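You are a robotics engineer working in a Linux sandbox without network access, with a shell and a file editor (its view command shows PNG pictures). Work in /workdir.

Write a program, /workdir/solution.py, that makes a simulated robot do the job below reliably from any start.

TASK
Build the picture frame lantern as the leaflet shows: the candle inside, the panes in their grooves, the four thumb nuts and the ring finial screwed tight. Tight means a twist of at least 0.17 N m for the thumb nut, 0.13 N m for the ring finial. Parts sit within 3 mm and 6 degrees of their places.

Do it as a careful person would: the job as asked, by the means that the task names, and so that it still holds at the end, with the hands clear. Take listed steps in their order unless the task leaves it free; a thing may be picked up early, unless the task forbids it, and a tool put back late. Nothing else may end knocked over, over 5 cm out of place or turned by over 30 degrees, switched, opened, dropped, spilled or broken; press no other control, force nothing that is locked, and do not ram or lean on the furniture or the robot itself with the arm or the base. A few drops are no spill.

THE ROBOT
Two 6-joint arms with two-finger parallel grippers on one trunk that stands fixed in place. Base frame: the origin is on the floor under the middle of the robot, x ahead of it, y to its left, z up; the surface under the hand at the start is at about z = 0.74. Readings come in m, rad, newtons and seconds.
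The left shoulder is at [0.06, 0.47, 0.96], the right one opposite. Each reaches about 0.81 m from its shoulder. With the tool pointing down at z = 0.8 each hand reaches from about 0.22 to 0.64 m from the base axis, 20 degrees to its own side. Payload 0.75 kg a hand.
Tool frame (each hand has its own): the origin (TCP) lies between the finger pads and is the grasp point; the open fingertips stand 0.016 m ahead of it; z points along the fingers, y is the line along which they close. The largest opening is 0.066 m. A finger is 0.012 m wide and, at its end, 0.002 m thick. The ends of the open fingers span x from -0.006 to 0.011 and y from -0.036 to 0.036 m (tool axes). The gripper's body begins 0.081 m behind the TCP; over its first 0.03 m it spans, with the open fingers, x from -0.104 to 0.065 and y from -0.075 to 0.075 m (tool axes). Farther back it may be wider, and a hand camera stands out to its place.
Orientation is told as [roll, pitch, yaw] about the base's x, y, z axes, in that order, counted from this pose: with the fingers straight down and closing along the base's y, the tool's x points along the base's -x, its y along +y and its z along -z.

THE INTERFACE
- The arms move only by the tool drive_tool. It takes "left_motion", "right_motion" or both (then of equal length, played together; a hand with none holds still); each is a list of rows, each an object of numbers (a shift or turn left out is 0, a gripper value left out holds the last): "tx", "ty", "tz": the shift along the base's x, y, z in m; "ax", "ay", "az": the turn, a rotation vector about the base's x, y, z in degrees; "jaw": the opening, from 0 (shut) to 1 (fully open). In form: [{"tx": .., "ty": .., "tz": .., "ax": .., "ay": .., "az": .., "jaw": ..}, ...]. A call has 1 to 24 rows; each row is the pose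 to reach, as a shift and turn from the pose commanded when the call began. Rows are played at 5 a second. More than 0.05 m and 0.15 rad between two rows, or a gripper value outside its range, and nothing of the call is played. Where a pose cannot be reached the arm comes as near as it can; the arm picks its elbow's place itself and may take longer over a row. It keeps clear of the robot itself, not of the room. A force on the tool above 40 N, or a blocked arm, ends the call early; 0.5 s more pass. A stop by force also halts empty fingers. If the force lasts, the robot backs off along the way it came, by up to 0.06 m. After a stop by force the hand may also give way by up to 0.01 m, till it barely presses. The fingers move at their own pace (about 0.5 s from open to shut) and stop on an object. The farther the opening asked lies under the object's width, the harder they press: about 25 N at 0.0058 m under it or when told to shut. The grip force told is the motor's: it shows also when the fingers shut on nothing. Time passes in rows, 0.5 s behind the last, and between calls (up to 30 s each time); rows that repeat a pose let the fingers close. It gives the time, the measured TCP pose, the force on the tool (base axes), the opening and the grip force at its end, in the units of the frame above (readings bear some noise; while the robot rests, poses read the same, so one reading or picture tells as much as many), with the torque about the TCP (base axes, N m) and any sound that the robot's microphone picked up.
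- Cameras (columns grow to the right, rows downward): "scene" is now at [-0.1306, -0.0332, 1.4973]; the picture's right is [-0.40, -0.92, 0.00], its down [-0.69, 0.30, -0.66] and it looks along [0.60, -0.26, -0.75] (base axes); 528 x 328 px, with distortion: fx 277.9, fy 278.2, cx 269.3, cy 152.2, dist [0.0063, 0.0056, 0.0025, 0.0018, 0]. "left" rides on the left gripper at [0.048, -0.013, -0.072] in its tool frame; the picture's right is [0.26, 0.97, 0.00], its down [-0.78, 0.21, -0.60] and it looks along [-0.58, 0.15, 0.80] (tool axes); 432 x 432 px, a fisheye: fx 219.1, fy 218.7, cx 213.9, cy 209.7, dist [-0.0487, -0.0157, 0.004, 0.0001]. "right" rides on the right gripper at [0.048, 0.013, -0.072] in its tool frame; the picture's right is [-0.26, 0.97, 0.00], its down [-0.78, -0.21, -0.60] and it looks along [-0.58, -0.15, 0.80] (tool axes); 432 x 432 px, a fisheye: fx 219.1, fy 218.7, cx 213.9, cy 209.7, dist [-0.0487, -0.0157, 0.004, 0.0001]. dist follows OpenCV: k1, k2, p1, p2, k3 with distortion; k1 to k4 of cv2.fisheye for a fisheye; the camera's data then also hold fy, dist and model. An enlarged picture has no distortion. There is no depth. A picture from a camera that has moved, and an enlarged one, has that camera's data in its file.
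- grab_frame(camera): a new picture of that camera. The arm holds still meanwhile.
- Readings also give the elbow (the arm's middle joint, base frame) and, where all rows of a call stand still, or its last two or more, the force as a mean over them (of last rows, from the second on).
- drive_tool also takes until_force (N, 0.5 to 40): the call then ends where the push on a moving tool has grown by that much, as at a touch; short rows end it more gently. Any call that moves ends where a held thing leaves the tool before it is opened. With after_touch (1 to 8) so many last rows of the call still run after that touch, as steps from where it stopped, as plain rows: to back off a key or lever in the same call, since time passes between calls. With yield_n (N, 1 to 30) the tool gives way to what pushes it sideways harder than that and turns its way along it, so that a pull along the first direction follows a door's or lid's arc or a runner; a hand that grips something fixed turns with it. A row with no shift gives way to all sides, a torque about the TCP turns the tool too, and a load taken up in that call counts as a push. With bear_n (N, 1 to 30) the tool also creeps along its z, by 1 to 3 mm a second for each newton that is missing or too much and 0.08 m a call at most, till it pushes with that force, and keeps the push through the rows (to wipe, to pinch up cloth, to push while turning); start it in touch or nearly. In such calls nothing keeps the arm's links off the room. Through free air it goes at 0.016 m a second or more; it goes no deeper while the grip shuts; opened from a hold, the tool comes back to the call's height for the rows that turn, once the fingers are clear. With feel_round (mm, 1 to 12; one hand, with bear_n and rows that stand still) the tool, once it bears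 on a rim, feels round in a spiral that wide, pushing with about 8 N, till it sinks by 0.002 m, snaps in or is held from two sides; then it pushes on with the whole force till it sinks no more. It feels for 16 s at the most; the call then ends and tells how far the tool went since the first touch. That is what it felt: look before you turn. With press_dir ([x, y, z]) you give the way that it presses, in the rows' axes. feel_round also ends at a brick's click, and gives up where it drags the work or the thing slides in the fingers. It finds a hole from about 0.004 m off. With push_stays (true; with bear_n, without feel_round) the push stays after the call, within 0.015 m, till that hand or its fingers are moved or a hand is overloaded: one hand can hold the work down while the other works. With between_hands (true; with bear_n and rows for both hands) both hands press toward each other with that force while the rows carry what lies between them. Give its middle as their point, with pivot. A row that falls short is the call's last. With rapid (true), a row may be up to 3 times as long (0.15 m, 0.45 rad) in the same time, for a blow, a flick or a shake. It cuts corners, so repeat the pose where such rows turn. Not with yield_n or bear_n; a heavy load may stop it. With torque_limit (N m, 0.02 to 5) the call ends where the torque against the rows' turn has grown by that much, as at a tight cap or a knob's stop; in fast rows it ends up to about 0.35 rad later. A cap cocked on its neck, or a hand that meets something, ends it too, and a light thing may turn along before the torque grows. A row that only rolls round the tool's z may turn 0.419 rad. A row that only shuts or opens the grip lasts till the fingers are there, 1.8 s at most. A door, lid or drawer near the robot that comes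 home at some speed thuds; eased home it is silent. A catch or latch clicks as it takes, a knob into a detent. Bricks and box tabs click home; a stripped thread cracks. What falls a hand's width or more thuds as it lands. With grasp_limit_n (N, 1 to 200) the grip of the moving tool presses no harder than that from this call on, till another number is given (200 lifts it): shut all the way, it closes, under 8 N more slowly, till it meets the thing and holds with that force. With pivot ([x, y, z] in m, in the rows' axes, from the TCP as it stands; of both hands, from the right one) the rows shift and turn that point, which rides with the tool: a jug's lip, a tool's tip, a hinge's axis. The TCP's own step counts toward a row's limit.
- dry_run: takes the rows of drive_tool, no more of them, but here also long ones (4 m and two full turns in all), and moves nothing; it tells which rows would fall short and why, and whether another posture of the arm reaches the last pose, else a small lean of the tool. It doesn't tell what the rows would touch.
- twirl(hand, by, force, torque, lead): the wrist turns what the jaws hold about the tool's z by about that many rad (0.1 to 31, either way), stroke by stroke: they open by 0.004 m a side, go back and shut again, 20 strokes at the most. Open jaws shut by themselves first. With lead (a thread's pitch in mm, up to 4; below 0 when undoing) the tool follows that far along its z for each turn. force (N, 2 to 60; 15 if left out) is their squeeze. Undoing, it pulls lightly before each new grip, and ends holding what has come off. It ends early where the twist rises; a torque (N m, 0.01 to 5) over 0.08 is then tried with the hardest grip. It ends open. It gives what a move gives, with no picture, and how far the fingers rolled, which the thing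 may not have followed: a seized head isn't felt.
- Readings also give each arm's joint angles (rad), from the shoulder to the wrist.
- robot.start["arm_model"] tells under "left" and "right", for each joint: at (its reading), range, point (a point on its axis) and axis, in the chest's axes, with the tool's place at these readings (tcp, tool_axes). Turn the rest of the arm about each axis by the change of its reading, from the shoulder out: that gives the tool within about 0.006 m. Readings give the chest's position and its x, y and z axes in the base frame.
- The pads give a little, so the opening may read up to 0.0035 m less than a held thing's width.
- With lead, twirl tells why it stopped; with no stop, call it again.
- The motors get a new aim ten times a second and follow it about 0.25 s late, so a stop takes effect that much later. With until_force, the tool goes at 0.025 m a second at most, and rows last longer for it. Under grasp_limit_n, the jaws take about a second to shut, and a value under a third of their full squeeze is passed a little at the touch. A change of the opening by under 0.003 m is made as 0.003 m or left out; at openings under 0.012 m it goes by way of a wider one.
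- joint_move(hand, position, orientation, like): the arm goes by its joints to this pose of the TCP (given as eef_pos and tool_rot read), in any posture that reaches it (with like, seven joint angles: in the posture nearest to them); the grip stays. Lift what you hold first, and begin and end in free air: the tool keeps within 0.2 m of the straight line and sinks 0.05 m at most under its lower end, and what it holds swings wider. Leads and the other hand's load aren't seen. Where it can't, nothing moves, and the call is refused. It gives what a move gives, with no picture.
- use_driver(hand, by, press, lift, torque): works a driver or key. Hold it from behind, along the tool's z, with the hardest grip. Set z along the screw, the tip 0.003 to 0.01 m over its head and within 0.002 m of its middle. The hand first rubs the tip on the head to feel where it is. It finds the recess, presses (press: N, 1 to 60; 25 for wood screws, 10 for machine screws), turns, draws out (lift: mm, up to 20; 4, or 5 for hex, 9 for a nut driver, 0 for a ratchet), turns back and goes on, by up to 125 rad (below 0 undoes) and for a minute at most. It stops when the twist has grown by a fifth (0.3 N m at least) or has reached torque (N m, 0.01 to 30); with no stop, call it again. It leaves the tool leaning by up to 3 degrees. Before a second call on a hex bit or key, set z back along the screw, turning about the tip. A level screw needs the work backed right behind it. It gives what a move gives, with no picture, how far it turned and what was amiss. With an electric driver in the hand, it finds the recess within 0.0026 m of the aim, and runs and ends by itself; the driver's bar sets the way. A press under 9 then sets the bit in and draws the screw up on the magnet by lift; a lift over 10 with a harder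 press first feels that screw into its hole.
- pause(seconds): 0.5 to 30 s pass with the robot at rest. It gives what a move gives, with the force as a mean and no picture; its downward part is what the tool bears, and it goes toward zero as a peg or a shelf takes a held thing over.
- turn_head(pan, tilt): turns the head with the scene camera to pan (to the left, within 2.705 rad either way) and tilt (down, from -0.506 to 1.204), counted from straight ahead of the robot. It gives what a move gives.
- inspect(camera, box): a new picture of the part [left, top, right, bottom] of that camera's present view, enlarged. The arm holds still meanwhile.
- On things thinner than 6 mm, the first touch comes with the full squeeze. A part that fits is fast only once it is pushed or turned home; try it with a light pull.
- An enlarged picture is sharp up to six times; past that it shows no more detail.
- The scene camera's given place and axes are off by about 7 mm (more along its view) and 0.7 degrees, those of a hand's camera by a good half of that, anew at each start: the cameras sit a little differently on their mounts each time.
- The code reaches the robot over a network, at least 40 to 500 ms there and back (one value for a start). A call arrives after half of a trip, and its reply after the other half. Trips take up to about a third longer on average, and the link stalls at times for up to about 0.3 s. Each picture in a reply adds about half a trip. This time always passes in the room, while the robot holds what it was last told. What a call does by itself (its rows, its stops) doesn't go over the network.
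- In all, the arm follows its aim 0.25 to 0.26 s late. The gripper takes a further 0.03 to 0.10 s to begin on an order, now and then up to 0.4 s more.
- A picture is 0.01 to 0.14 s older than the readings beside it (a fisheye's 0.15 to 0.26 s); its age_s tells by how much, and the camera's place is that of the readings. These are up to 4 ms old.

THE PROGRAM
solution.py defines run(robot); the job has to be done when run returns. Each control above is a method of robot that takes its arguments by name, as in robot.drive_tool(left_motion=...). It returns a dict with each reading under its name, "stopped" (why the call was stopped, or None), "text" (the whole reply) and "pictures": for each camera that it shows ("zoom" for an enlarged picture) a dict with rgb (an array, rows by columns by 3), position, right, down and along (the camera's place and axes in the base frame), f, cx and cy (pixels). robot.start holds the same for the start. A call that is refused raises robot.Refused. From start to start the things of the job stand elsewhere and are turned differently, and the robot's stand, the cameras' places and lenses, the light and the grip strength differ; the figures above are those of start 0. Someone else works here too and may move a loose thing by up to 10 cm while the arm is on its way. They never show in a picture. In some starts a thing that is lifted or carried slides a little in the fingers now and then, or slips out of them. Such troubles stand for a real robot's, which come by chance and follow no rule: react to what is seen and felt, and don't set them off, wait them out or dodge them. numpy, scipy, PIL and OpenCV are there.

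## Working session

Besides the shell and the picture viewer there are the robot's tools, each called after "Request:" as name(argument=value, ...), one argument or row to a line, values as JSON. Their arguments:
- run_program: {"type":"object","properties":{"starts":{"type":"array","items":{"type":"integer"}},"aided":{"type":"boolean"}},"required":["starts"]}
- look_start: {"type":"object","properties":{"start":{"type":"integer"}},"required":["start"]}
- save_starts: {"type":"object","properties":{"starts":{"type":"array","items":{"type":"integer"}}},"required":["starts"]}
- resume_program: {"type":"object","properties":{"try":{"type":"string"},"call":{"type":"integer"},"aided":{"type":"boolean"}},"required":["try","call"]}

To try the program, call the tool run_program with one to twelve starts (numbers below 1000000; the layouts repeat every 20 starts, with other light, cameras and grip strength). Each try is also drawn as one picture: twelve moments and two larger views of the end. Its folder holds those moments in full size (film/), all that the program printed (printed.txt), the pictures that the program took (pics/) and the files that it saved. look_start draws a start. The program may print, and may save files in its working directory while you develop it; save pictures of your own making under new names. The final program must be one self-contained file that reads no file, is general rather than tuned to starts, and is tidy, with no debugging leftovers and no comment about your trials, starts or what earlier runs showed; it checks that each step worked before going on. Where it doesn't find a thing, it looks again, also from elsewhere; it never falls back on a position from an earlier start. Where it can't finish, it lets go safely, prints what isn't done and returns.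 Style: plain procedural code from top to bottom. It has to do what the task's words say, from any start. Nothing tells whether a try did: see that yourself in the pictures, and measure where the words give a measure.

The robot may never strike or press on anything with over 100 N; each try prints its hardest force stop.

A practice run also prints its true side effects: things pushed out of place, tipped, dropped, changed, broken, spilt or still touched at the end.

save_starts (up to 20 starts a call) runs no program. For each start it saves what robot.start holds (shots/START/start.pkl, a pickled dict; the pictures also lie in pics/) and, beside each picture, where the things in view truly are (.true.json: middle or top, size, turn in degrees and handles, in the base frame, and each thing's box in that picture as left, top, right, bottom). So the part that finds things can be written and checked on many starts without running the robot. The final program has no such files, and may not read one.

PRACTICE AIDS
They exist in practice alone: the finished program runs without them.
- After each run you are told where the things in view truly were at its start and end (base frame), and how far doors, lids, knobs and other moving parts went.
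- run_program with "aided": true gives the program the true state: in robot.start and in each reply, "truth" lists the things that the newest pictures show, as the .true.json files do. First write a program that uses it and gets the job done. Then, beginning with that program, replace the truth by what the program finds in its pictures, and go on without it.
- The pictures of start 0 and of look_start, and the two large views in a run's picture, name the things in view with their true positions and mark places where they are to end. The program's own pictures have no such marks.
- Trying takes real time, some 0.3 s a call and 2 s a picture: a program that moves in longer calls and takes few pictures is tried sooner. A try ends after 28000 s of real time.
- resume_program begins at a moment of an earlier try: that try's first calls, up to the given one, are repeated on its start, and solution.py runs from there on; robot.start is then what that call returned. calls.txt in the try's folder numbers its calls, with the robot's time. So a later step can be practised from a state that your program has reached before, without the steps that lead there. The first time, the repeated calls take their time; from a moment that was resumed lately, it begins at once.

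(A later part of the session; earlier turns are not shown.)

```bash
cd /workdir; cat src/50_plan.py src/60_hand.py
```

```text
# ---------------------------------------------------------------- planning

BITE = 11 * MM  # how far ahead of the TCP the fingertips hold a thing
SPARE = 16 * MM  # how much wider than a part the fingers open
STRETCH = 0.594  # the farthest that the wrist is taken from the shoulder


def inside(points, form, pose, margin):
    local = apply(inverse(pose), points)
    local = local[norm(local - form.middle) < form.radius + margin]
    return len(local) > 0 and any((local @ planes[:, :3].T + planes[:, 3] < margin).all(1).any()
                                  for planes in form.solids)


def collides(shapes, parts):
    """Whether shapes, each with its pose and margin, meet the table, what stands behind the mat, or parts."""
    for form, pose, margin in shapes:
        skin = apply(pose, form.skin)
        if skin[:, 2].min() < S.grid[2, 3] + margin or (skin[:, 0] - 0.15 * (skin[:, 2] - TABLE)).max() > S.mat[:, 0].max() + 0.02:
            return True
        for part in parts:
            other = part.kind.form
            if norm(apply(pose, form.middle) - apply(part.pose, other.middle)) < form.radius + other.radius + margin:
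                if inside(skin, other, part.pose, margin) or inside(apply(part.pose, other.skin), form, pose, margin):
                    return True
    return False


def lowest(form, pose):
    return apply(pose, form.corners)[:, 2].min()


def clear_height(held):
    return 0.02 + max(apply(part.pose, part.kind.form.corners)[:, 2].max() for part in S.parts if part is not held)


def column(arm, tool, rise, spacing=0.015):
    """Tool poses from tool upward. They bend toward the shoulder where the arm could not reach."""
    poses = []
    for height in np.linspace(0, max(rise, 0), int(max(rise, 0) / spacing) + 2):
        pose = shift(z=height) @ tool
        wrist = apply(pose, -0.2 * Z) - apply(stand(arm), arm.pivots[1])
        excess = max(norm(wrist[:2]) - np.sqrt(STRETCH ** 2 - wrist[2] ** 2), 0)
        poses.append(shift(*-excess * unit(wrist[:2])) @ pose)
    return poses


def access(arm, part, pose, grip, upright):
    """The cost of putting a part at pose, or taking it from there, going straight for upright; inf if it can't be."""
    tool, form = pose @ grip, part.kind.form
    if tilt(tool @ FINGERS_DOWN) > 52 * DEG or abs(tool[2, 1]) > 0.3:
        return np.inf
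    wrists = np.array([apply(shift(z=height) @ tool, -0.2 * Z) for height in (0, upright)])
    stretch = norm(wrists - apply(stand(arm), arm.pivots[1])).max()
    joints = reach(arm, tool) if stretch < STRETCH else None
    if joints is None or abs(joints[5]) > 2.7 or joints[4] < 0.35:
        return np.inf
    others = [other for other in S.parts if other is not part]
    for step in column(arm, tool, max(clear_height(part) - lowest(form, pose), upright)):
        shapes = hand_shapes(step, min(part.kind.width + SPARE, OPEN), 0.4 * MM)[:2] + [(PALM, step, 6 * MM)]
        if norm(step[:2, 3] - tool[:2, 3]) > MM:
            shapes.append((form, step @ inverse(grip), 8 * MM))
        if collides(shapes, others):
            return np.inf
    return tilt(tool @ FINGERS_DOWN) / (10 * DEG) + 0.3 * abs(heading(tool @ FINGERS_DOWN)) + max(stretch - 0.565, 0) / 0.008


def turns(part_kind):
    return [spin(angle) for angle in np.arange(0, 2 * np.pi - 1e-6, part_kind.period or 15 * DEG)]


def plan(arm, part, source, target, entry, leans):
    """The best way to take a part from source to target: its cost, the grip and the turned target; or None."""
    best, hold = None, shift(*part.kind.hold)
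    flips = [spin(0), spin(np.pi)] if part.kind.hold[1] else [spin(0)]
    for lean in [side * angle * DEG for angle in leans for side in ((1, -1) if angle else (1,))]:
        if best is not None and best[0] < 2 * abs(lean) / (10 * DEG):
            break
        for flip in flips:
            grip = hold @ flip @ spin(lean, Y) @ shift(z=BITE) @ FINGERS_DOWN
            takes = [access(arm, part, source @ twist, grip, 0.03) for twist in turns(part.kind)]
            if min(takes) < np.inf:
                puts = [access(arm, part, target @ twist, grip, entry + 0.012) for twist in turns(part.kind)]
                if min(takes) + min(puts) < (np.inf if best is None else best[0]):
                    best = (min(takes) + min(puts), grip, source @ turns(part.kind)[np.argmin(takes)],
                            target @ turns(part.kind)[np.argmin(puts)])
    return best and SimpleNamespace(cost=best[0], grip=best[1], source=best[2], target=best[3])


def free_spots(view, part):
    """Places on the mat with room for a part."""
    form, step = part.kind.form, 4 * MM
    x, y = np.meshgrid(*(np.arange(S.mat[:, axis].min() - 0.01, S.mat[:, axis].max() + 0.01, step) for axis in (0, 1)))
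    points = np.stack([x, y, np.full(x.shape, S.grid[2, 3])], -1)
    edge_slopes(view)
    bare = is_blue(view.plain)
    if part.pose[2, 3] < S.grid[2, 3] + 2 * MM:
        bare |= ndimage.binary_dilation(silhouette(view, form, part.pose), iterations=3)
    bare = ndimage.binary_closing(bare, iterations=2)[nearest_pixels(view, points)]
    room = ndimage.distance_transform_cdt(bare) * step
    return points[::4, ::4][room[::4, ::4] > abs(form.corners[:, :2]).max() + 0.012]


# ---------------------------------------------------------------- moving a hand

HOVER = 3.5 * MM  # the gap at which a part is lined up over its place
DROP = 10 * MM  # the length of a short descent
RUN_UP = np.array([5, 8, 8, -10, 8, 10]) * 1e-3


def way_up(arm, tool):
    """The tool poses from tool up to where the hand and what it holds pass over everything."""
    low = apply(tool, 0.016 * Z)[2]
    if arm.held is not None:
        low = min(low, lowest(arm.held.kind.form, tool @ inverse(arm.grip)))
    return column(arm, tool, clear_height(arm.held) - low)


def joint_path(arm, poses, joints):
    path = []
    for pose in poses:
        joints = solve_joints(arm, pose, joints)
        if joints is None:
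            raise Trouble("a pose is out of reach")
        path.append(joints)
    return path


def rise(arm):
    poses = way_up(arm, tool_pose(arm))
    if poses[-1][2, 3] - poses[0][2, 3] > 4 * MM:
        move(arm, joint_path(arm, poses[1:], arm.joints))


def travel(arm, goal, jaw=None):
    """Goes up, over everything, and down to goal."""
    rise(arm)
    joints = reach(arm, goal)
    if joints is None:
        raise Trouble("a pose is out of reach")
    move(arm, joint_path(arm, way_up(arm, goal), joints)[::-1], jaw)


def withdraw(arm):
    rise(arm)
    park(arm)


def swoop(arm, goal, height):
    """Comes down on goal from a height above it, and gives the side from which each joint arrived.

    Small steps make the joints stick and jump. A brisk descent, with a run-up also for the joints that
    it hardly turns, lands in the same place each time.
    """
    path = np.array(joint_path(arm, column(arm, goal, height, 5.5 * MM), arm.joints))[::-1]
    total = path[-1] - path[0]
    ways = np.where(abs(total) < 0.25 * abs(RUN_UP) * height / DROP, np.sign(RUN_UP), np.sign(total))
    run_up = ways * np.maximum(abs(RUN_UP) - ways * total * min(DROP / height, 1), 0)
    path[:2] -= np.outer([1, 0.5], run_up)
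    back = path[0] - arm.joints
    top = np.where(abs(back) < 1e-3, arm.aim, aim_for(arm, path[0], np.sign(back)))
    count = int(max(norm(gap(tool_pose(arm, top), tool_pose(arm, arm.aim)) / [0.015, 0.015, 0.015, 0.1, 0.1, 0.1]), 1))
    aims = [*np.linspace(arm.aim, top, count + 1)[1:], top, *(aim_for(arm, joints, ways) for joints in path)]
    for first in range(0, len(aims), 23):
        if not drive(arm, aims[first:first + 23] + aims[first:first + 23][-1:]):
            raise Trouble(f"the {arm.name} arm was stopped on its way")
    return ways


def settle(arm, goal, tip, within, level, height=DROP):
    """Comes down on goal until a point in the tool's frame lands there, within so much sideways and level in height."""
    for attempt in range(4):
        learn_sag(arm, swoop(arm, goal, DROP if attempt else height))
        miss, ease = gap(goal @ shift(*tip), tool_pose(arm) @ shift(*tip)), 1 + attempt / 4
        note("settle", attempt, miss * 1000, arm.sag * 1000)
        if norm(miss[:2]) < within * ease and abs(miss[2]) < level * ease and norm(miss[3:]) < 0.02 * ease:
            return


def set_jaw(arm, opening, **options):
    drive(arm, [arm.aim] * 3, opening, **options)


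def unload(arm):
    """Lets the arm stop pushing on what it touches."""
    drive(arm, [aim_for(arm, arm.joints)])


# ---------------------------------------------------------------- measuring parts

def sights(arm, parts, scene=True):
    """Close pictures of parts, from the arm's camera and the scene camera, with what hides them."""
    points = np.concatenate([apply(part.pose, part.kind.form.corners) for part in parts])
    points = np.r_[points + 5 * MM, points - 5 * MM]
    views = [(close_up(arm, points), in_the_way(parts, arm))]
    return views + [(close_up(None, points), in_the_way(parts))] if scene else views


def refit(part, views, doubt, about=None):
    doubt = doubt * [1, 1, 1, 1, 1, 1 if part.kind.period else 1e-3]
    fit = fit_shape(views, part.kind.form, part.pose, doubt, about)
    note("fit", part.kind.name, fit.shares, gap(fit.pose, part.pose) * 1000)
    shot(part.kind.name, views, part.kind.form, fit.pose)
    return fit


def check_hold(arm):
    """Makes sure that the hand still holds its part."""
    if not -4.5 * MM < arm.opening - arm.held.kind.width < 2.5 * MM:
        name, arm.held = arm.held.kind.name, None
        raise Trouble(f"the {name} is not in the hand")


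def measure_grip(arm):
    """Measures how the part sits in the hand, as it may have slid; gives how far it had."""
    check_hold(arm)
    look(arm)
    part, tool = arm.held, tool_pose(arm)
    part.pose = tool @ inverse(arm.grip)
    views, pads = sights(arm, [part]), tool @ shift(z=BITE)
    fit = refit(part, views, np.r_[0.4 * MM, 0.2 * MM, 0.3 * MM, np.array([0.4, 0.8, 0.4]) * DEG], pads)
    slid = refit(part, views, np.r_[2.5 * MM, 0.4 * MM, 3.5 * MM, np.array([1, 4, 1]) * DEG], pads)
    if slid.share > fit.share + 0.04:
        fit = slid
    if fit.shares[0] < 0.25:
        raise Trouble(f"the {part.kind.name} sits askew in the hand")
    moved = norm(gap(fit.pose, part.pose)[:3])
    part.pose, arm.grip = fit.pose, inverse(fit.pose) @ tool
    return moved


# ---------------------------------------------------------------- taking and putting

def upright(pose):
    return shift(*pose[:3, 3]) @ spin(heading(pose))


def locate(arm, part):
    """Measures a loose part from close by. From afar, a part that stands higher looks like one that stands farther."""
    views, fits, guess = sights(arm, [part]), [], part.pose
    sight = part.pose[:3, 3] - S.scene.pose[:3, 3]
    doubt = spread(2, 1.0 if len(part.kind.heights) > 1 else 0.3, 0.6, 3)
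    doubt[3] = 2.5 * DEG if part.kind is PANE else doubt[3]
    for height in S.grid[2, 3] + part.kind.heights:
        part.pose = shift(*sight * (height - guess[2, 3]) / sight[2]) @ guess
        fits.append(refit(part, views, doubt, part.pose))
    fit = max(fits, key=lambda fit: fit.shares[0])
    if fit.shares[0] < 0.25 or fit.shares.max() < 0.35:
        raise Trouble(f"the {part.kind.name} is not where it was")
    part.pose = upright(fit.pose)


def pick(arm, part, way):
    part.pose = way.source
    opening = min(part.kind.width + SPARE, OPEN)
    above = apply(part.pose, part.kind.form.corners)[:, 2].max() - apply(part.pose, part.kind.hold)[2] + 0.02
    travel(arm, column(arm, upright(part.pose) @ way.grip, above)[-1], opening)
    view = look(arm)
    if view.seen is not None:
        learn_from(arm, view.seen)
    locate(arm, part)
    goal, pads = part.pose @ way.grip, BITE * Z
    top = column(arm, goal, above)[-1]
    if norm(gap(top @ shift(*pads), tool_pose(arm) @ shift(*pads))[:3]) > 3 * MM:
        settle(arm, top, pads, 2 * MM, 4 * MM)
    settle(arm, goal, pads, 1.0 * MM, part.kind.leeway, above)
    set_jaw(arm, 0)
    standing, arm.held, arm.grip = part.pose, part, way.grip
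    note("closed", part.kind.name, arm.opening * 1000, arm.squeeze)
    check_hold(arm)
    look(arm)
    part.pose = standing
    part.pose = refit(part, sights(arm, [part], False), spread(1, 0.15, 0.6, 2)).pose
    arm.grip = inverse(part.pose) @ tool_pose(arm)
    note("grip", gap(inverse(arm.grip), inverse(way.grip)) * 1000)
    rise(arm)
    check_hold(arm)


def height_over(arm, target):
    return (tool_pose(arm) @ inverse(arm.grip))[2, 3] - target[2, 3]


def wiggle(arm, radius):
    """Circles a little while the held part leans lightly on a rim, so that it finds its way in."""
    pose, angles = shift(z=-5 * MM) @ tool_pose(arm), np.arange(20) * np.pi / 4
    poses = [spin(angle)[:3, 0] * radius * (0.5 + 0.033 * angle) for angle in angles] + [np.zeros(3)] * 2
    aims = [solve_joints(arm, shift(*aside) @ pose, arm.joints) for aside in poses]
    drive(arm, [aim_for(arm, joints) for joints in [arm.joints, *aims] if joints is not None])
    note("wiggle", radius * 1000, arm.force)


def lower(arm, target):
    """Lowers the held part into its place and presses on it; tells whether the hand got there."""
    wiggled = False
    while height_over(arm, target) > 1.2 * MM:
        height = height_over(arm, target)
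        goal = max(height - 0.035, 0.01) if height > 0.018 else -3 * MM
        follow(arm, straight(arm, shift(z=goal) @ target @ arm.grip), pace=0.4)
        note("lower", goal * 1000, gap(tool_pose(arm) @ inverse(arm.grip), target) * 1000, arm.force)
        check_hold(arm)
        if height_over(arm, target) > (goal + 6 * MM if goal > 0 else 1.2 * MM):
            if wiggled:
                return False
            wiggle(arm, 4 * MM)
            wiggled = True
    return True


def let_go(arm):
    unload(arm)
    part, arm.held = arm.held, None
    set_jaw(arm, min(part.kind.width + SPARE, OPEN))
```

```bash
cd /workdir; cat src/70_job.py; cat dev/devtools.py dev/e4.py dev/e5.py dev/lg.sh dev/lib.py dev/replay.py dev/mont.py dev/mock.py; ls runs
```

```text
# ---------------------------------------------------------------- the job

LIGHT_GRIP, HARDEST_GRIP = 6, 200
ROLL = np.eye(6)[5]


def place(part_kind, x, y, z, entry, within, yaw=0, on=BASE, twist=0):
    """A part's place on the base or the roof. It starts to enter at the height entry, and has to be lined up within."""
    return SimpleNamespace(kind=part_kind, on=on, pose=shift(x * MM, y * MM, z * MM) @ spin(yaw * DEG),
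                           entry=(entry - z) * MM, within=within * MM, twist=twist)


LEAFLET = [
    place(CUP, 0, 0, 12, 18, 0.5),
    place(RING, 0, 0, 18, 38, 0.9),
    place(CANDLE, 0, 0, 16, 38, 0.8),
    *[place(POST, x, y, 12, 145, 0.8) for x, y in RODS[[2, 1, 3, 0]]],
    *[place(PANE, x, y, 18, 128, 0.4, 90 if x else 0) for x, y in ((50, 0), (0, 50), (0, -50), (-50, 0))],
    place(CROWN, 0, 0, 128, 145, 0.6),
    *[place(NUT, x, y, 136, 145, 0.5, twist=0.17) for x, y in RODS[[2, 1, 3, 0]]],
    place(ROOF, 0, 0, 129, 136, 0.5),
    place(HOOD, 0, 0, 49, 70, 0.7, on=ROOF),
    place(FINIAL, 0, 0, 61, 70, 0.5, on=ROOF, twist=0.13),
]


def the(part_kind):
    return next(part for part in S.parts if part.kind is part_kind)


def bring_near(part, target, entry):
    """Stands a part on a free spot of the mat from where the building arm can put it in its place."""
    for arm in S.arms:
        withdraw(arm)
    view = panorama()
    spots = free_spots(view, part)
    shoulders = [arm.pivots[1] for arm in S.arms if arm is S.builder or norm(arm.pivots[1] - part.pose[:3, 3]) < norm(S.builder.pivots[1] - part.pose[:3, 3])]
    spots = sorted(spots, key=lambda spot: norm(spot - np.array(shoulders)).max())
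    for spot in spots[:60:3]:
        stand_in = shift(*spot) @ spin(heading(S.grid))
        if plan(S.builder, part, stand_in, target, entry, (0, 10, 20)) is None:
            continue
        for arm in sorted(S.arms, key=lambda arm: norm(arm.pivots[1] - part.pose[:3, 3])):
            way = plan(arm, part, part.pose, stand_in, 0.01, (0, 10, 20, 30, 40, 50))
            if way is not None:
                note("relay", arm.name, spot, way.cost)
                pick(arm, part, way)
                put_down(arm, way.target)
                withdraw(arm)
                return
    raise Trouble(f"the {part.kind.name} cannot be reached")


def put_down(arm, target):
    part = arm.held
    travel(arm, shift(z=0.015) @ target @ arm.grip)
    measure_grip(arm)
    swoop(arm, shift(z=-2 * MM) @ target @ arm.grip, 0.017)
    lower(arm, target)
    let_go(arm)
    part.pose = shift(z=target[2, 3] - part.pose[2, 3]) @ upright(part.pose)


def measure_seat(arm, step):
    """Measures anew where the lantern stands, or the roof on it."""
    built = [part for part in S.parts if part.built]
    parts = [the(ROOF)] if step.on is ROOF else [part for part in built if part.kind in (BASE, POST, CROWN)]
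    views, form, before = sights(arm, parts), joined(parts), parts[0].pose
    fit = fit_shape(views, form, before, spread(1.5, 0.5, 0.3, 1.5) if step.on is ROOF else spread(1.5, 0.05, 0.02, 1.5))
    if fit.share < 0.5:
        fit = max(fit, fit_shape(views, form, before, spread(6, 0.05, 0.02, 4)), key=lambda fit: fit.share)
    note("seat", fit.shares, gap(fit.pose, before) * 1000)
    shot("seat", views, form, fit.pose)
    if fit.share < 0.35:
        raise Trouble(f"the {parts[0].kind.name} is not where it was")
    for part in built if step.on is BASE else [part for part in built if part.kind in (ROOF, HOOD)]:
        part.pose = fit.pose @ inverse(before) @ part.pose


def slide_lantern(goal):
    """Slides the lantern over the mat to goal, holding it by the top of a rod."""
    base, ways = the(BASE), []
    for arm in S.arms:
        for at in RODS:
            for yaw in np.arange(0, 360, 45) * DEG:
                for lean in np.array([0, 20, 35]) * DEG:
                    grip = shift(*at * MM, 143 * MM) @ spin(yaw) @ spin(lean, Y) @ shift(z=BITE) @ FINGERS_DOWN
                    ends = [pose @ grip for pose in (base.pose, goal)]
                    joints = [reach(arm, shift(z=0.02) @ tool) for tool in ends]
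                    if all(j is not None and j[2] > 0.7 and abs(j[5]) < 2 for j in joints):
                        leading = unit(apply(base.pose, [*at * MM, 0]) - base.pose[:3, 3]) @ unit(goal[:3, 3] - base.pose[:3, 3])
                        ways.append((lean / (10 * DEG) - 10 * leading + 0.3 * abs(joints[0][5]), arm, grip))
    _, arm, grip = min(ways, key=lambda way: way[0])
    travel(arm, shift(z=0.02) @ base.pose @ grip, 0.03)
    look(arm)
    measure_seat(arm, LEAFLET[0])
    settle(arm, base.pose @ grip, BITE * Z, 1.2 * MM, 1.2 * MM, 0.02)
    set_jaw(arm, 0)
    grip = inverse(base.pose) @ tool_pose(arm)
    note("slide", arm.name, grip[:3, 3] * 1000, arm.opening * 1000)
    follow(arm, straight(arm, shift(z=7 * MM) @ tool_pose(arm)), pace=0.3)
    note("lifted", gap(tool_pose(arm), base.pose @ grip) * 1000, arm.force, arm.opening * 1000)
    follow(arm, straight(arm, shift(z=7 * MM) @ goal @ grip), pace=0.25)
    note("slid", gap(tool_pose(arm), goal @ grip) * 1000, arm.force, arm.opening * 1000)
    follow(arm, straight(arm, shift(z=(goal @ grip)[2, 3] - tool_pose(arm)[2, 3]) @ tool_pose(arm)), pace=0.3)
    unload(arm)
    change = upright(tool_pose(arm) @ inverse(grip)) @ inverse(base.pose)
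    change[2, 3] = 0
    for part in S.parts:
        part.pose = change @ part.pose if part.built else part.pose
    set_jaw(arm, 0.03)
    rise(arm)
    measure_seat(arm, LEAFLET[0])


def enter(arm, step, target, rehearse):
    """Lines the held part up and dips it into the mouth of its place; tells whether it went in."""
    if rehearse:
        settle(arm, shift(z=step.entry + HOVER) @ target @ arm.grip, inverse(arm.grip)[:3, 3], 2 * step.within, 2 * MM)
    goal = step.entry - 4.5 * MM if step.twist else step.entry - 6 * MM if step.entry > 0.01 else -2 * MM
    swoop(arm, shift(z=goal) @ target @ arm.grip, step.entry + HOVER + DROP - goal)
    note("dip", gap(tool_pose(arm) @ inverse(arm.grip), shift(z=step.entry) @ target) * 1000, arm.force)
    return height_over(arm, target) < step.entry - (1.5 * MM if step.kind in (NUT, FINIAL) else 3 * MM)


def insert(arm, step, twist):
    """Puts the held part into its place, or onto the start of its thread; gives that place."""
    part, chance = arm.held, np.random.default_rng(0)
    for attempt in range(6):
        measure_grip(arm)
        measure_seat(arm, step)
        target = the(step.on).pose @ step.pose @ twist
        aside = shift(*chance.normal(size=2) * min(attempt, 2) * 0.35 * MM)
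        if enter(arm, step, aside @ target, True) or enter(arm, step, inverse(aside) @ target, False):
            if step.kind in (NUT, FINIAL):
                return target
            if lower(arm, target):
                measure_grip(arm)
                note("PLACED", part.kind.name, gap(part.pose, target) * 1000)
                if height_over(arm, target) < 1.5 * MM:
                    return target
        clear = column(arm, tool_pose(arm), step.entry + 8 * MM - height_over(arm, target))
        move(arm, joint_path(arm, clear[1:], arm.joints), pace=0.6)
    raise Trouble(f"the {part.kind.name} does not go in")


def roll(arm, angle, rate=0.4, **options):
    """Rolls the wrist by angle, at rate a row; tells whether it got all the way."""
    count = int(np.ceil(abs(angle) / rate))
    done = drive(arm, [arm.aim + ROLL * angle * (number + 1) / count for number in range(count)], **options)
    note("roll", round(angle, 2), done, arm.joints[5], arm.torque, arm.force, arm.opening * 1000, arm.squeeze)
    return done


def loosen_hand(arm, target):
    """Opens the hand round the screwed part, rolls the wrist back and measures the part; gives its height."""
    part, period, arm.held = arm.held, arm.held.kind.period, None
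    drive(arm, [np.r_[arm.anchor[:5], arm.joints[5]]] * 3, np.ptp(part.kind.form.corners[:, 0]) + 0.014)
    back = (arm.joints[5] + 2.7) // period * period if period else arm.joints[5] + 2.6
    if back > 0.1:
        roll(arm, -back)
        arm.drags.append(-arm.torque[2])
    part.pose = upright(part.pose)
    views = sights(arm, [part], False)
    fit = refit(part, views, spread(1.5, 1.5, 0.3, 6))
    fit = fit if fit.share > 0.45 else refit(part, views, spread(4, 2, 0.3, 15))
    if fit.share < 0.3:
        raise Trouble(f"the {part.kind.name} is off its thread")
    part.pose = upright(fit.pose) @ spin(back)
    note("HEIGHT", gap(part.pose, target) * 1000)
    return part.pose[2, 3] - target[2, 3]


def take_anew(arm, part, target, squeeze):
    """Grips the screwed part again. The hand leans toward its place, so that the lantern does not wander."""
    goal = part.pose @ shift(*part.kind.hold)
    goal = (goal if part.kind.period else shift(*goal[:3, 3]) @ spin(heading(tool_pose(arm) @ FINGERS_DOWN)))
    goal = goal @ shift(z=BITE + MM) @ FINGERS_DOWN
    miss = gap(goal, tool_pose(arm))
    if norm(miss[:2]) > 1.2 * MM or abs(miss[2]) > 2 * MM or norm(miss[3:]) > 0.1:
        settle(arm, goal, BITE * Z, 1.0 * MM, 2 * MM)
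    homeward = np.clip(gap(target, part.pose)[:2] / 2, -MM, MM)
    arm.anchor = aim_for(arm, joint_path(arm, [shift(*homeward, -MM) @ goal], arm.joints)[0])
    drive(arm, [arm.anchor] * 3, 0, grasp_limit_n=squeeze)
    arm.held, arm.grip = part, inverse(part.pose) @ tool_pose(arm)


def tighten(arm, wanted):
    """Turns on in small steps until the twist is well over wanted or the fingers slip; gives the twist reached."""
    twists, drag, slipped = [0, 0], np.median(arm.drags), 0
    while arm.joints[5] < 2.7 and twists[-2] < 1.4 * wanted and slipped < (0.45 if arm.held.kind.period else 1.0):
        angle = 0.08 if twists[-1] > 0.08 else 0.25
        slipped += angle if twists[-1] > 0.08 else 0
        roll(arm, angle, 0.06)
        twists = sorted(twists + [arm.torque[2] - drag])
    note("TWIST", drag, np.array(twists[-6:]), slipped)
    return twists[-2]


def screw(arm, step, target):
    """Runs the held part down its thread with a grip that slips at the seat, then tightens it."""
    part, heights, twist = arm.held, [step.entry] * 3, 0
    stroke_angle = part.kind.period or 5.5
    arm.anchor = aim_for(arm, joint_path(arm, [shift(z=-3 * MM) @ tool_pose(arm)], arm.joints)[0])
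    drive(arm, [arm.anchor] * 3, 0, grasp_limit_n=LIGHT_GRIP)
    roll(arm, min(stroke_angle, 2.9 - arm.joints[5]))
    for _ in range(26):
        heights.append(loosen_hand(arm, target))
        if twist > 1.1 * step.twist:
            return
        stalled = heights[-1] > heights[-3] - 0.3 * MM
        if stalled and heights[-1] > 2 * MM and heights[-1] > heights[-4] - 0.5 * MM:
            raise Trouble(f"the {part.kind.name} does not run down its thread")
        if heights[-1] < (0.8 * MM if part.kind.period else 0.4 * MM) or twist > 0.08 or stalled and heights[-1] < 2 * MM:
            take_anew(arm, part, target, HARDEST_GRIP)
            twist = tighten(arm, step.twist)
        else:
            take_anew(arm, part, target, LIGHT_GRIP)
            roll(arm, min(stroke_angle, 2.9 - arm.joints[5]), torque_limit=0.2)
    raise Trouble(f"the {part.kind.name} does not get tight")


def install(step):
    arm, threaded = S.builder, step.kind in (NUT, FINIAL)
    part = min((part for part in S.parts if part.kind is step.kind and not part.built),
               key=lambda part: norm(part.pose[:3, 3] - the(BASE).pose[:3, 3]))
    S.current = part
    target = the(step.on).pose @ step.pose
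    way = plan(arm, part, part.pose, target, step.entry, (0,) if threaded else (0, 10, 20, 30))
    if way is None:
        bring_near(part, target, step.entry)
        way = plan(arm, part, part.pose, target, step.entry, (0,) if threaded else (0, 10, 20, 30))
    note("PLAN", part.kind.name, way.cost, heading(way.source @ way.grip @ FINGERS_DOWN) / DEG, heading(way.target @ way.grip @ FINGERS_DOWN) / DEG, tilt(way.grip @ FINGERS_DOWN) / DEG)
    pick(arm, part, way)
    if threaded:
        way.target = way.target @ spin(reach(arm, way.target @ way.grip)[5] + 2.6)
    travel(arm, column(arm, way.target @ arm.grip, step.entry + 0.008)[-1])
    checkpoint("hover")
    target = insert(arm, step, inverse(target) @ way.target)
    part.pose, part.built = target, True
    if threaded:
        checkpoint("screw")
        screw(arm, step, target)
        rise(arm)
        measure_seat(arm, step)
        take_over(arm)
    else:
        let_go(arm)
        part.pose = target
        rise(arm)


import pickle, time, os
np.set_printoptions(precision=2, suppress=True, linewidth=250)
_T0 = time.time(); _N = [0, 0.0, 0]
def note(*a):
    with open('log.txt', 'a') as f:
        print(f'[{_N[0]} {_N[1]:.0f}s]', *[round(float(x), 2) if isinstance(x, (float, np.floating)) else x for x in a], file=f)
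_command = command
def command(name, **k):
    r = _command(name, **k); _N[0] += 1; _keep(name, k, r); _N[1] = r.get('time_s', _N[1])
    if name == 'twirl' or r.get('stopped') or 'sound' in r.get('text', '').lower() or 'out of reach' in r.get('text', ''): note('REPLY', name, r.get('stopped'), r['text'].split('left_eef_pos')[0][:400].replace('\n', ' | '), r.get('sound'))
    return r
def shot(tag, views, form, pose, size=400):
    ims = []
    for view, others in views:
        _, p, _ = visible_edges(view, form, pose, others)
        allp = project(view, apply(pose, form.corners)); lo = np.maximum(allp.min(0) - 12, 0); hi = np.minimum(allp.max(0) + 12, view.rgb.shape[1::-1])
        if (hi - lo).min() < 10: lo, hi = np.zeros(2), np.array(view.rgb.shape[1::-1])
        k = size / (hi - lo).max(); M = np.c_[np.eye(2) * k, size / 2 - k * (lo + hi) / 2]
        im = cv2.warpAffine(view.rgb.clip(0, 255).astype(np.uint8), M, (size, size), flags=cv2.INTER_CUBIC)
        for u in project(view, p) * k + M[:, 2] if len(p) else []: cv2.circle(im, (int(u[0] * 16), int(u[1] * 16)), 16, (255, 0, 0), -1, cv2.LINE_AA, 4)
        ims.append(im)
    os.makedirs('shots', exist_ok=True); _N[2] += 1
    cv2.imwrite(f'shots/{_N[0]:04d}_{tag}.jpg'.replace(' ', '_'), np.concatenate(ims, 1)[..., ::-1])
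class _P(pickle.Pickler):
    def persistent_id(self, o):
        for k in KINDS:
            if o is k: return k.name
class _U(pickle.Unpickler):
    def persistent_load(self, n): return [k for k in KINDS if k.name == n][0]
def checkpoint(tag):
    _P(open(f'cp_{_N[0]:04d}_{tag}.pkl'.replace(' ', '_'), 'wb')).dump(({k: v for k, v in vars(S).items() if k != 'robot'}, _N[0]))
def restore(path):
    d, n = _U(open(path, 'rb')).load(); vars(S).update(d); _N[0] = n
def _keep(name, k, r):
    d = {a: b for a, b in r.items() if a not in ('pictures', 'truth', 'arm_model')}
    d['pictures'] = {c: {**p, 'rgb': cv2.imencode('.png', np.asarray(p['rgb'], np.uint8), [cv2.IMWRITE_PNG_COMPRESSION, 1])[1]} for c, p in (r.get('pictures') or {}).items()}
    if not os.environ.get('REPLAY'): pickle.dump((name, k, d), open('replies.pkl', 'ab'))
def _sag(arm, ways): pickle.dump((arm.name, _N[0], ways, arm.aim - arm.joints, arm.joints.copy(), arm.held and arm.held.kind.name), open('sag.pkl', 'ab'))
def run(robot):
    S.robot=robot
    cfg=eval(open('/workdir/dev/cfg.txt').read())
    if cfg.get('from'): restore(cfg['from'])
    else:
        S.misprint=np.zeros((2,200))
        S.arms=[make_arm(n,robot.start) for n in('left','right')]
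        for arm in S.arms: take_over(arm); park(arm)
        survey(find_mat())
        for arm in S.arms: calibrate_arm(arm); park(arm)
    S.builder=S.arms[1]; S.done=getattr(S,'done',0); bad=0
    while S.done<cfg['until'] and bad<3:
        checkpoint(f'step{S.done}'); step=LEAFLET[S.done]
        try: install(step)
        except Trouble as e:
            print('TROUBLE',S.done,_N,e); note('TROUBLE',e); bad+=1
            part=S.current
            for arm in S.arms:
                if arm.opening>0.001 and arm.held is not None: bad=9; break
                arm.held=None; take_over(arm); set_jaw(arm,0.06); withdraw(arm)
            checkpoint('trouble')
            v=panorama(); cv2.imwrite(f'trouble{_N[0]}.jpg',v.rgb.clip(0,255).astype(np.uint8)[...,::-1])
            if part.kind is ROOF: break
            S.parts=[p for p in S.parts if p is not part]
        S.done+=1
    checkpoint(f'step{S.done}')
    print(round(time.time()-_T0),_N)
def run(robot):
    S.robot=robot; restore('/workdir/runs/029_start4/cp_0828_step16.pkl'); arm=S.builder
    while S.done<19:
        checkpoint(f'step{S.done}'); install(LEAFLET[S.done]); S.done+=1
    for a in S.arms: withdraw(a)
#!/bin/bash
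# short view of a run's log
grep -v "\] look\|\] inch\|\] cal\|\] cell\|\] found" /workdir/runs/$1*/log.txt | sed 's/  */ /g' | cut -c1-${2:-150}
import sys,glob,json,pickle,time,re
from PIL import Image
import os
for f in sorted(glob.glob('/workdir/src/*.py')):
    exec(compile(open(f).read(),f,'exec'))
from plot import panel,sheet
np.set_printoptions(precision=2,suppress=True,linewidth=170)
S.grid=shift(0.003,-0.007,0.746); S.misprint=np.zeros((2,200))
def load(path):
    c=json.load(open(path+'.json')); c={k:(np.array(v) if isinstance(v,list) else v) for k,v in c.items()}
    c['rgb']=np.array(Image.open(path+'.png').convert('RGB')); return make_view(c)
def overlay(view,items,scale=2,crop=None):
    im=cv2.resize(np.asarray(view.rgb).clip(0,255).astype(np.uint8),None,fx=scale,fy=scale,interpolation=cv2.INTER_CUBIC); allp=[]
    for it in items:
        form,pose,others=it[:3]; col=it[3] if len(it)>3 else (255,0,0)
        _,p,a=visible_edges(view,form,pose,others)
        if not len(p): continue
        uv=(project(view,p)+0.5)*scale-0.5; allp.append(uv)
        for u in uv: cv2.circle(im,(int(u[0]*16),int(u[1]*16)),14,col,-1,cv2.LINE_AA,4)
    if crop and allp:
        a=np.concatenate(allp); c=(a.min(0)+a.max(0))/2; r=(a.max(0)-a.min(0)).max()/2+15
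        M=np.array([[crop/2/r,0,crop/2-c[0]*crop/2/r],[0,crop/2/r,crop/2-c[1]*crop/2/r]])
        im=cv2.warpAffine(np.asarray(view.rgb).clip(0,255).astype(np.uint8),M@np.array([[scale,0,(scale-1)/2],[0,scale,(scale-1)/2],[0,0,1]]),(crop,crop),flags=cv2.INTER_CUBIC)
        for it,uv in zip([i for i in items],allp):
            for u in uv@M[:,:2].T+M[:,2]: cv2.circle(im,(int(u[0]*16),int(u[1]*16)),14,it[3] if len(it)>3 else (255,0,0),-1,cv2.LINE_AA,4)
    return im

def note(*a): print(*[round(float(x), 2) if isinstance(x, (float, np.floating)) else x for x in a])
def replies(run):
    f=open(f'/workdir/runs/{run}/replies.pkl','rb'); out=[]
    while True:
        try: out.append(pickle.load(f))
        except EOFError: return out
def picture(r):
    p=dict(list(r[2]['pictures'].values())[0]); p['rgb']=cv2.imdecode(p['rgb'],1); return p
class _U(pickle.Unpickler):
    def persistent_load(self, n): return [k for k in KINDS if k.name == n][0]
def restore(path):
    d, n = _U(open(path, 'rb')).load(); vars(S).update(d); return n
"""replays the recorded replies of a run to the present code (only valid while the calls are the same)"""
from lib import *
import lib
def shot(*a,**k): pass
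def _sag(*a): pass
def checkpoint(*a): pass
def panorama_of(run):
    R=replies(run); heads=[i for i,r in enumerate(R) if r[0]=='turn_head']
    it=iter(R[heads[0]:])
    def command(name,**k):
        r=next(it); assert r[0]==name,(r[0],name); d=dict(r[2]); d['pictures']={c:{**p,'rgb':cv2.imdecode(p['rgb'],1)} for c,p in d['pictures'].items()}; return d
    lib.command=command; S.misprint=np.zeros((2,200))
    return find_mat()
import sys
from PIL import Image
def mont(files,out,cols=2,scale=1.0):
    ims=[Image.open(f).convert('RGB') for f in files]
    ims=[i.resize((int(i.width*scale),int(i.height*scale)),Image.LANCZOS) for i in ims]
    w=max(i.width for i in ims);h=max(i.height for i in ims)
    rows=(len(ims)+cols-1)//cols
    W=Image.new('RGB',(w*cols,h*rows))
    for k,i in enumerate(ims): W.paste(i,((k%cols)*w,(k//cols)*h))
    W.save(out)
if __name__=='__main__':
    mont(sys.argv[4:],sys.argv[1],int(sys.argv[2]),float(sys.argv[3]))
"""kinematic mock: catches python errors in motion code; pictures come from the saved start"""
import sys,pickle,numpy as np
G={}; exec(compile(open('/workdir/solution.py').read(),'solution.py','exec'),G)
class Mock:
    class Refused(Exception): pass
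    def __init__(s,k=0):
        s.start=pickle.load(open(f'/workdir/shots/{k}/start.pkl','rb')); s.state={a:b for a,b in s.start.items() if a!='pictures'}; s.state.update(stopped=None,text='')
        s.arms={n:G['make_arm'](n,s.start) for n in('left','right')}; s.n=0
    def drive_tool(s,**k):
        for n,a in s.arms.items():
            rows=k.get(n+'_motion')
            if not rows: continue
            assert len(rows)<=24; p0=last=G['tool_pose'](a)
            for r in rows:
                p=G['nudge'](p0,np.array([r[x] for x in('tx','ty','tz','ax','ay','az')])*[1,1,1,*[np.pi/180]*3]); d=G['gap'](p,last); last=p
                assert np.linalg.norm(d[:3])<=0.05 and np.linalg.norm(d[3:])<=0.15,d
                a.joints=G['solve_joints'](a,p,a.joints); s.n+=1
            q=np.zeros(7); q[G['JOINTS']]=a.joints
            s.state.update({n+'_joint angles':q,n+'_eef_pos':p[:3,3],n+'_tool_rot':G['Rotation'].from_matrix((p@G['FINGERS_DOWN'])[:3,:3]).as_euler('xyz')})
            print(n,len(rows),p[:3,3].round(3))
        return dict(s.state)
    def turn_head(s,**k): return dict(s.state)
    def grab_frame(s,camera): return dict(s.state,pictures={camera:s.start['pictures'][camera]})
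    def inspect(s,camera,box):
        import cv2
        p=dict(s.start['pictures'][camera]); h,w=p['rgb'].shape[:2]; assert box[0]>=0 and box[1]>=0 and box[2]<=w and box[3]<=h,box
        z=w/(box[2]-box[0]); p['rgb']=cv2.resize(p['rgb'][box[1]:box[3],box[0]:box[2]],None,fx=z,fy=z); p.update(f=p['f']*z,fy=p['f']*z,cx=(p['cx']-box[0])*z,cy=(p['cy']-box[1])*z,model=None); print(box)
        return dict(s.state,pictures={'zoom':p})
if __name__=='__main__': G['run'](Mock())
002_start1
003_start0
004_start0
005_start0
005_start1
006_start2
007_start2
008_start2
008_start3
009_start2
009_start4
010_start0
010_start1
010_start2
010_start3
010_start4
010_start5
010_start6
010_start7
011_start3
012_start1
012_start17
012_start8
013_start1
014_start1
015_start1
016_start1
017_start1
018_start1
019_start1
020_start1
021_start2
021_start3
022_start2
023_start2
024_start2
024_start3
025_start1
025_start2
025_start4
025_start5
026_start4
027_start4
028_start4
029_start4
030_start4
```

```bash
cd /workdir; ls runs/025_start2 runs/025_start5 runs/025_start1 | grep -v "^cp_" | head -60; cat runs/025_start2/printed.txt runs/025_start5/printed.txt runs/025_start1/printed.txt; grep -h "REPLY\|TROUBLE" runs/025_start*/log.txt | cut -c1-300
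```

```text
runs/025_start1:
calls.txt
film
film.png
log.txt
pics
printed.txt
replies.pkl
sag.pkl
shots
solution.py
trouble251.jpg
trouble529.jpg

runs/025_start2:
calls.txt
film
film.png
log.txt
pics
printed.txt
replies.pkl
sag.pkl
shots
solution.py
trouble488.jpg
trouble580.jpg

runs/025_start5:
calls.txt
film
film.png
log.txt
pics
printed.txt
replies.pkl
sag.pkl
shots
solution.py
trouble266.jpg
trouble476.jpg
TROUBLE 11 [472, 862.6, 89] the left arm was stopped on its way
TROUBLE 12 [562, 1044.9, 104] the thumb nut is off its thread
Traceback (most recent call last):
  File "solution.py", line 1554, in run
    try: install(step)
         ~~~~~~~^^^^^^
  File "solution.py", line 1484, in install
    note("PLAN", part.kind.name, way.cost, heading(way.source @ way.grip @ FINGERS_DOWN) / DEG, heading(way.target @ way.grip @ FINGERS_DOWN) / DEG, tilt(way.grip @ FINGERS_DOWN) / DEG)
                                 ^^^^^^^^
AttributeError: 'NoneType' object has no attribute 'cost'
TROUBLE 4 [249, 420.9, 39] the right arm was stopped on its way
TROUBLE 11 [461, 693.6, 81] the crown plate cannot be reached
Traceback (most recent call last):
  File "solution.py", line 1554, in run
    try: install(step)
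         ~~~~~~~^^^^^^
  File "solution.py", line 1484, in install
    note("PLAN", part.kind.name, way.cost, heading(way.source @ way.grip @ FINGERS_DOWN) / DEG, heading(way.target @ way.grip @ FINGERS_DOWN) / DEG, tilt(way.grip @ FINGERS_DOWN) / DEG)
                                 ^^^^^^^^
AttributeError: 'NoneType' object has no attribute 'cost'
TROUBLE 4 [235, 405.8, 38] the post is not where it was
TROUBLE 12 [517, 796.2, 101] the base is not where it was
1161 [529, 801.4, 101]
[235 406s] TROUBLE the post is not where it was
[517 796s] TROUBLE the base is not where it was
[472 863s] REPLY drive_tool stopped in row 14 (left hand): the held thing left the tool; the commanded pose is now the measured one time_s: 862.6 |  None
[472 863s] TROUBLE the left arm was stopped on its way
[559 1040s] REPLY drive_tool stopped in row 22 (right hand): the torque grew by the amount asked; the commanded pose is now the measured one time_s: 1039.8 |  None
[562 1045s] TROUBLE the thumb nut is off its thread
[249 421s] REPLY drive_tool stopped in row 4 (right hand): the held thing left the tool; the commanded pose is now the measured one time_s: 420.9 |  None
[249 421s] TROUBLE the right arm was stopped on its way
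[461 694s] TROUBLE the crown plate cannot be reached
```

View /workdir/start0/pics/000_scene.png

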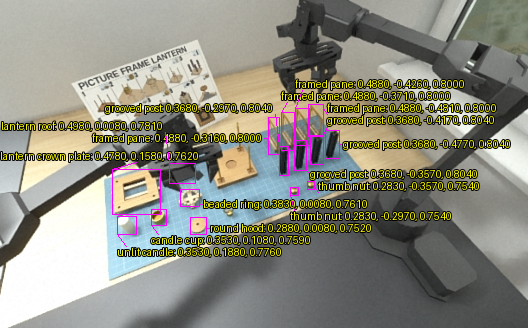

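```bash
cd /workdir; python3 -c "
from PIL import Image
import glob
for f in glob.glob('runs/025*/trouble*.jpg'): print(f, Image.open(f).size)"; sed -n 1,400p runs/025_start1/log.txt | grep -n -B14 -A3 "TROUBLE the post" | cut -c1-170; ls runs/012_start1 runs/024_start2 runs/024_start3| head -40
```

```text
runs/025_start1/trouble529.jpg (1278, 712)
runs/025_start1/trouble251.jpg (1278, 712)
runs/025_start2/trouble488.jpg (1241, 665)
runs/025_start2/trouble580.jpg (1241, 665)
runs/025_start5/trouble266.jpg (1267, 700)
runs/025_start5/trouble476.jpg (1267, 700)
155-[219 383s] settle 1 [ 0.09  0.48  1.12  4.17 -4.38  3.17] [ -0.25 -27.69  -6.23   2.25  -3.8   -1.72]
156-[220 386s] dip [ 0.29  0.34 -6.79  4.32  1.19  3.01] [6.6 5.9 0.6]
157-[221 388s] lower 91.21 [ 0.19  0.24 88.93  1.   -1.77 -2.73] [2.7 2.  0.5]
158-[222 390s] lower 53.93 [ 0.07  0.29 55.22  1.77 -3.01 -2.4 ] [-0.1 -0.5  0.7]
159-[223 392s] lower 20.22 [ 0.74  0.8  22.86  2.01 -5.19  4.82] [ 0.4 -0.9  1.1]
160-[224 394s] lower 10.0 [ 0.21  0.88 11.62  8.29 -0.69 -1.29] [0.2 1.  1. ]
161-[225 396s] lower -3.0 [ 0.69  0.73  0.28  8.57 -7.46  1.55] [-2.4 -3.   4.2]
162-[226 396s] look [ 0.01 -0.05  0.26 -0.69 -0.57 -1.22] 1945 0.13
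163-[228 396s] fit post [0.44 0.56] [-0.39 -0.08 -0.04 -0.82  4.86  0.41]
164-[228 396s] fit post [0.43 0.6 ] [-1.5   0.24 -0.07  2.62 14.6   1.15]
165-[228 396s] PLACED post [ 0.55  0.54  0.22  7.26 -3.49  3.22]
166-[231 401s] PLAN post 0.04 -0.2 0.31 0.0
167-[233 406s] look [-0.06  0.    0.14  0.35  1.    0.19] 6060 0.13
168-[235 406s] fit post [0.34 0.69] [-0.62  0.28  0.2   2.63  7.92 17.07]
169:[235 406s] TROUBLE the post is not where it was
170-[236 408s] take_over [ 0.32 -2.47 -0.89 -0.84 -1.46  0.24] ['time_s: 407.6']
171-[239 411s] take_over [ 0.57 -5.57 -1.58  0.44  0.09  0.12] ['time_s: 411.4']
172-[251 418s] PLAN post 0.05 -0.06 0.31 0.0
runs/012_start1:
calls.txt
film
film.png
pics
printed.txt
scene.pkl
solution.py

runs/024_start2:
calls.txt
film
film.png
log.txt
pics
printed.txt
replies.pkl
sag.pkl
solution.py

runs/024_start3:
calls.txt
cp_0060_step0.pkl
cp_0106_hover.pkl
cp_0119_step1.pkl
cp_0131_hover.pkl
cp_0145_step2.pkl
cp_0188_hover.pkl
cp_0202_step3.pkl
cp_0214_hover.pkl
cp_0232_step4.pkl
cp_0244_hover.pkl
cp_0263_step5.pkl
cp_0275_hover.pkl
cp_0294_step6.pkl
cp_0306_hover.pkl
cp_0324_step7.pkl
cp_0335_hover.pkl
cp_0352_step8.pkl
cp_0364_hover.pkl
```

View /workdir/runs/025_start2/trouble488.jpg

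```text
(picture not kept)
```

View /workdir/runs/025_start5/trouble266.jpg

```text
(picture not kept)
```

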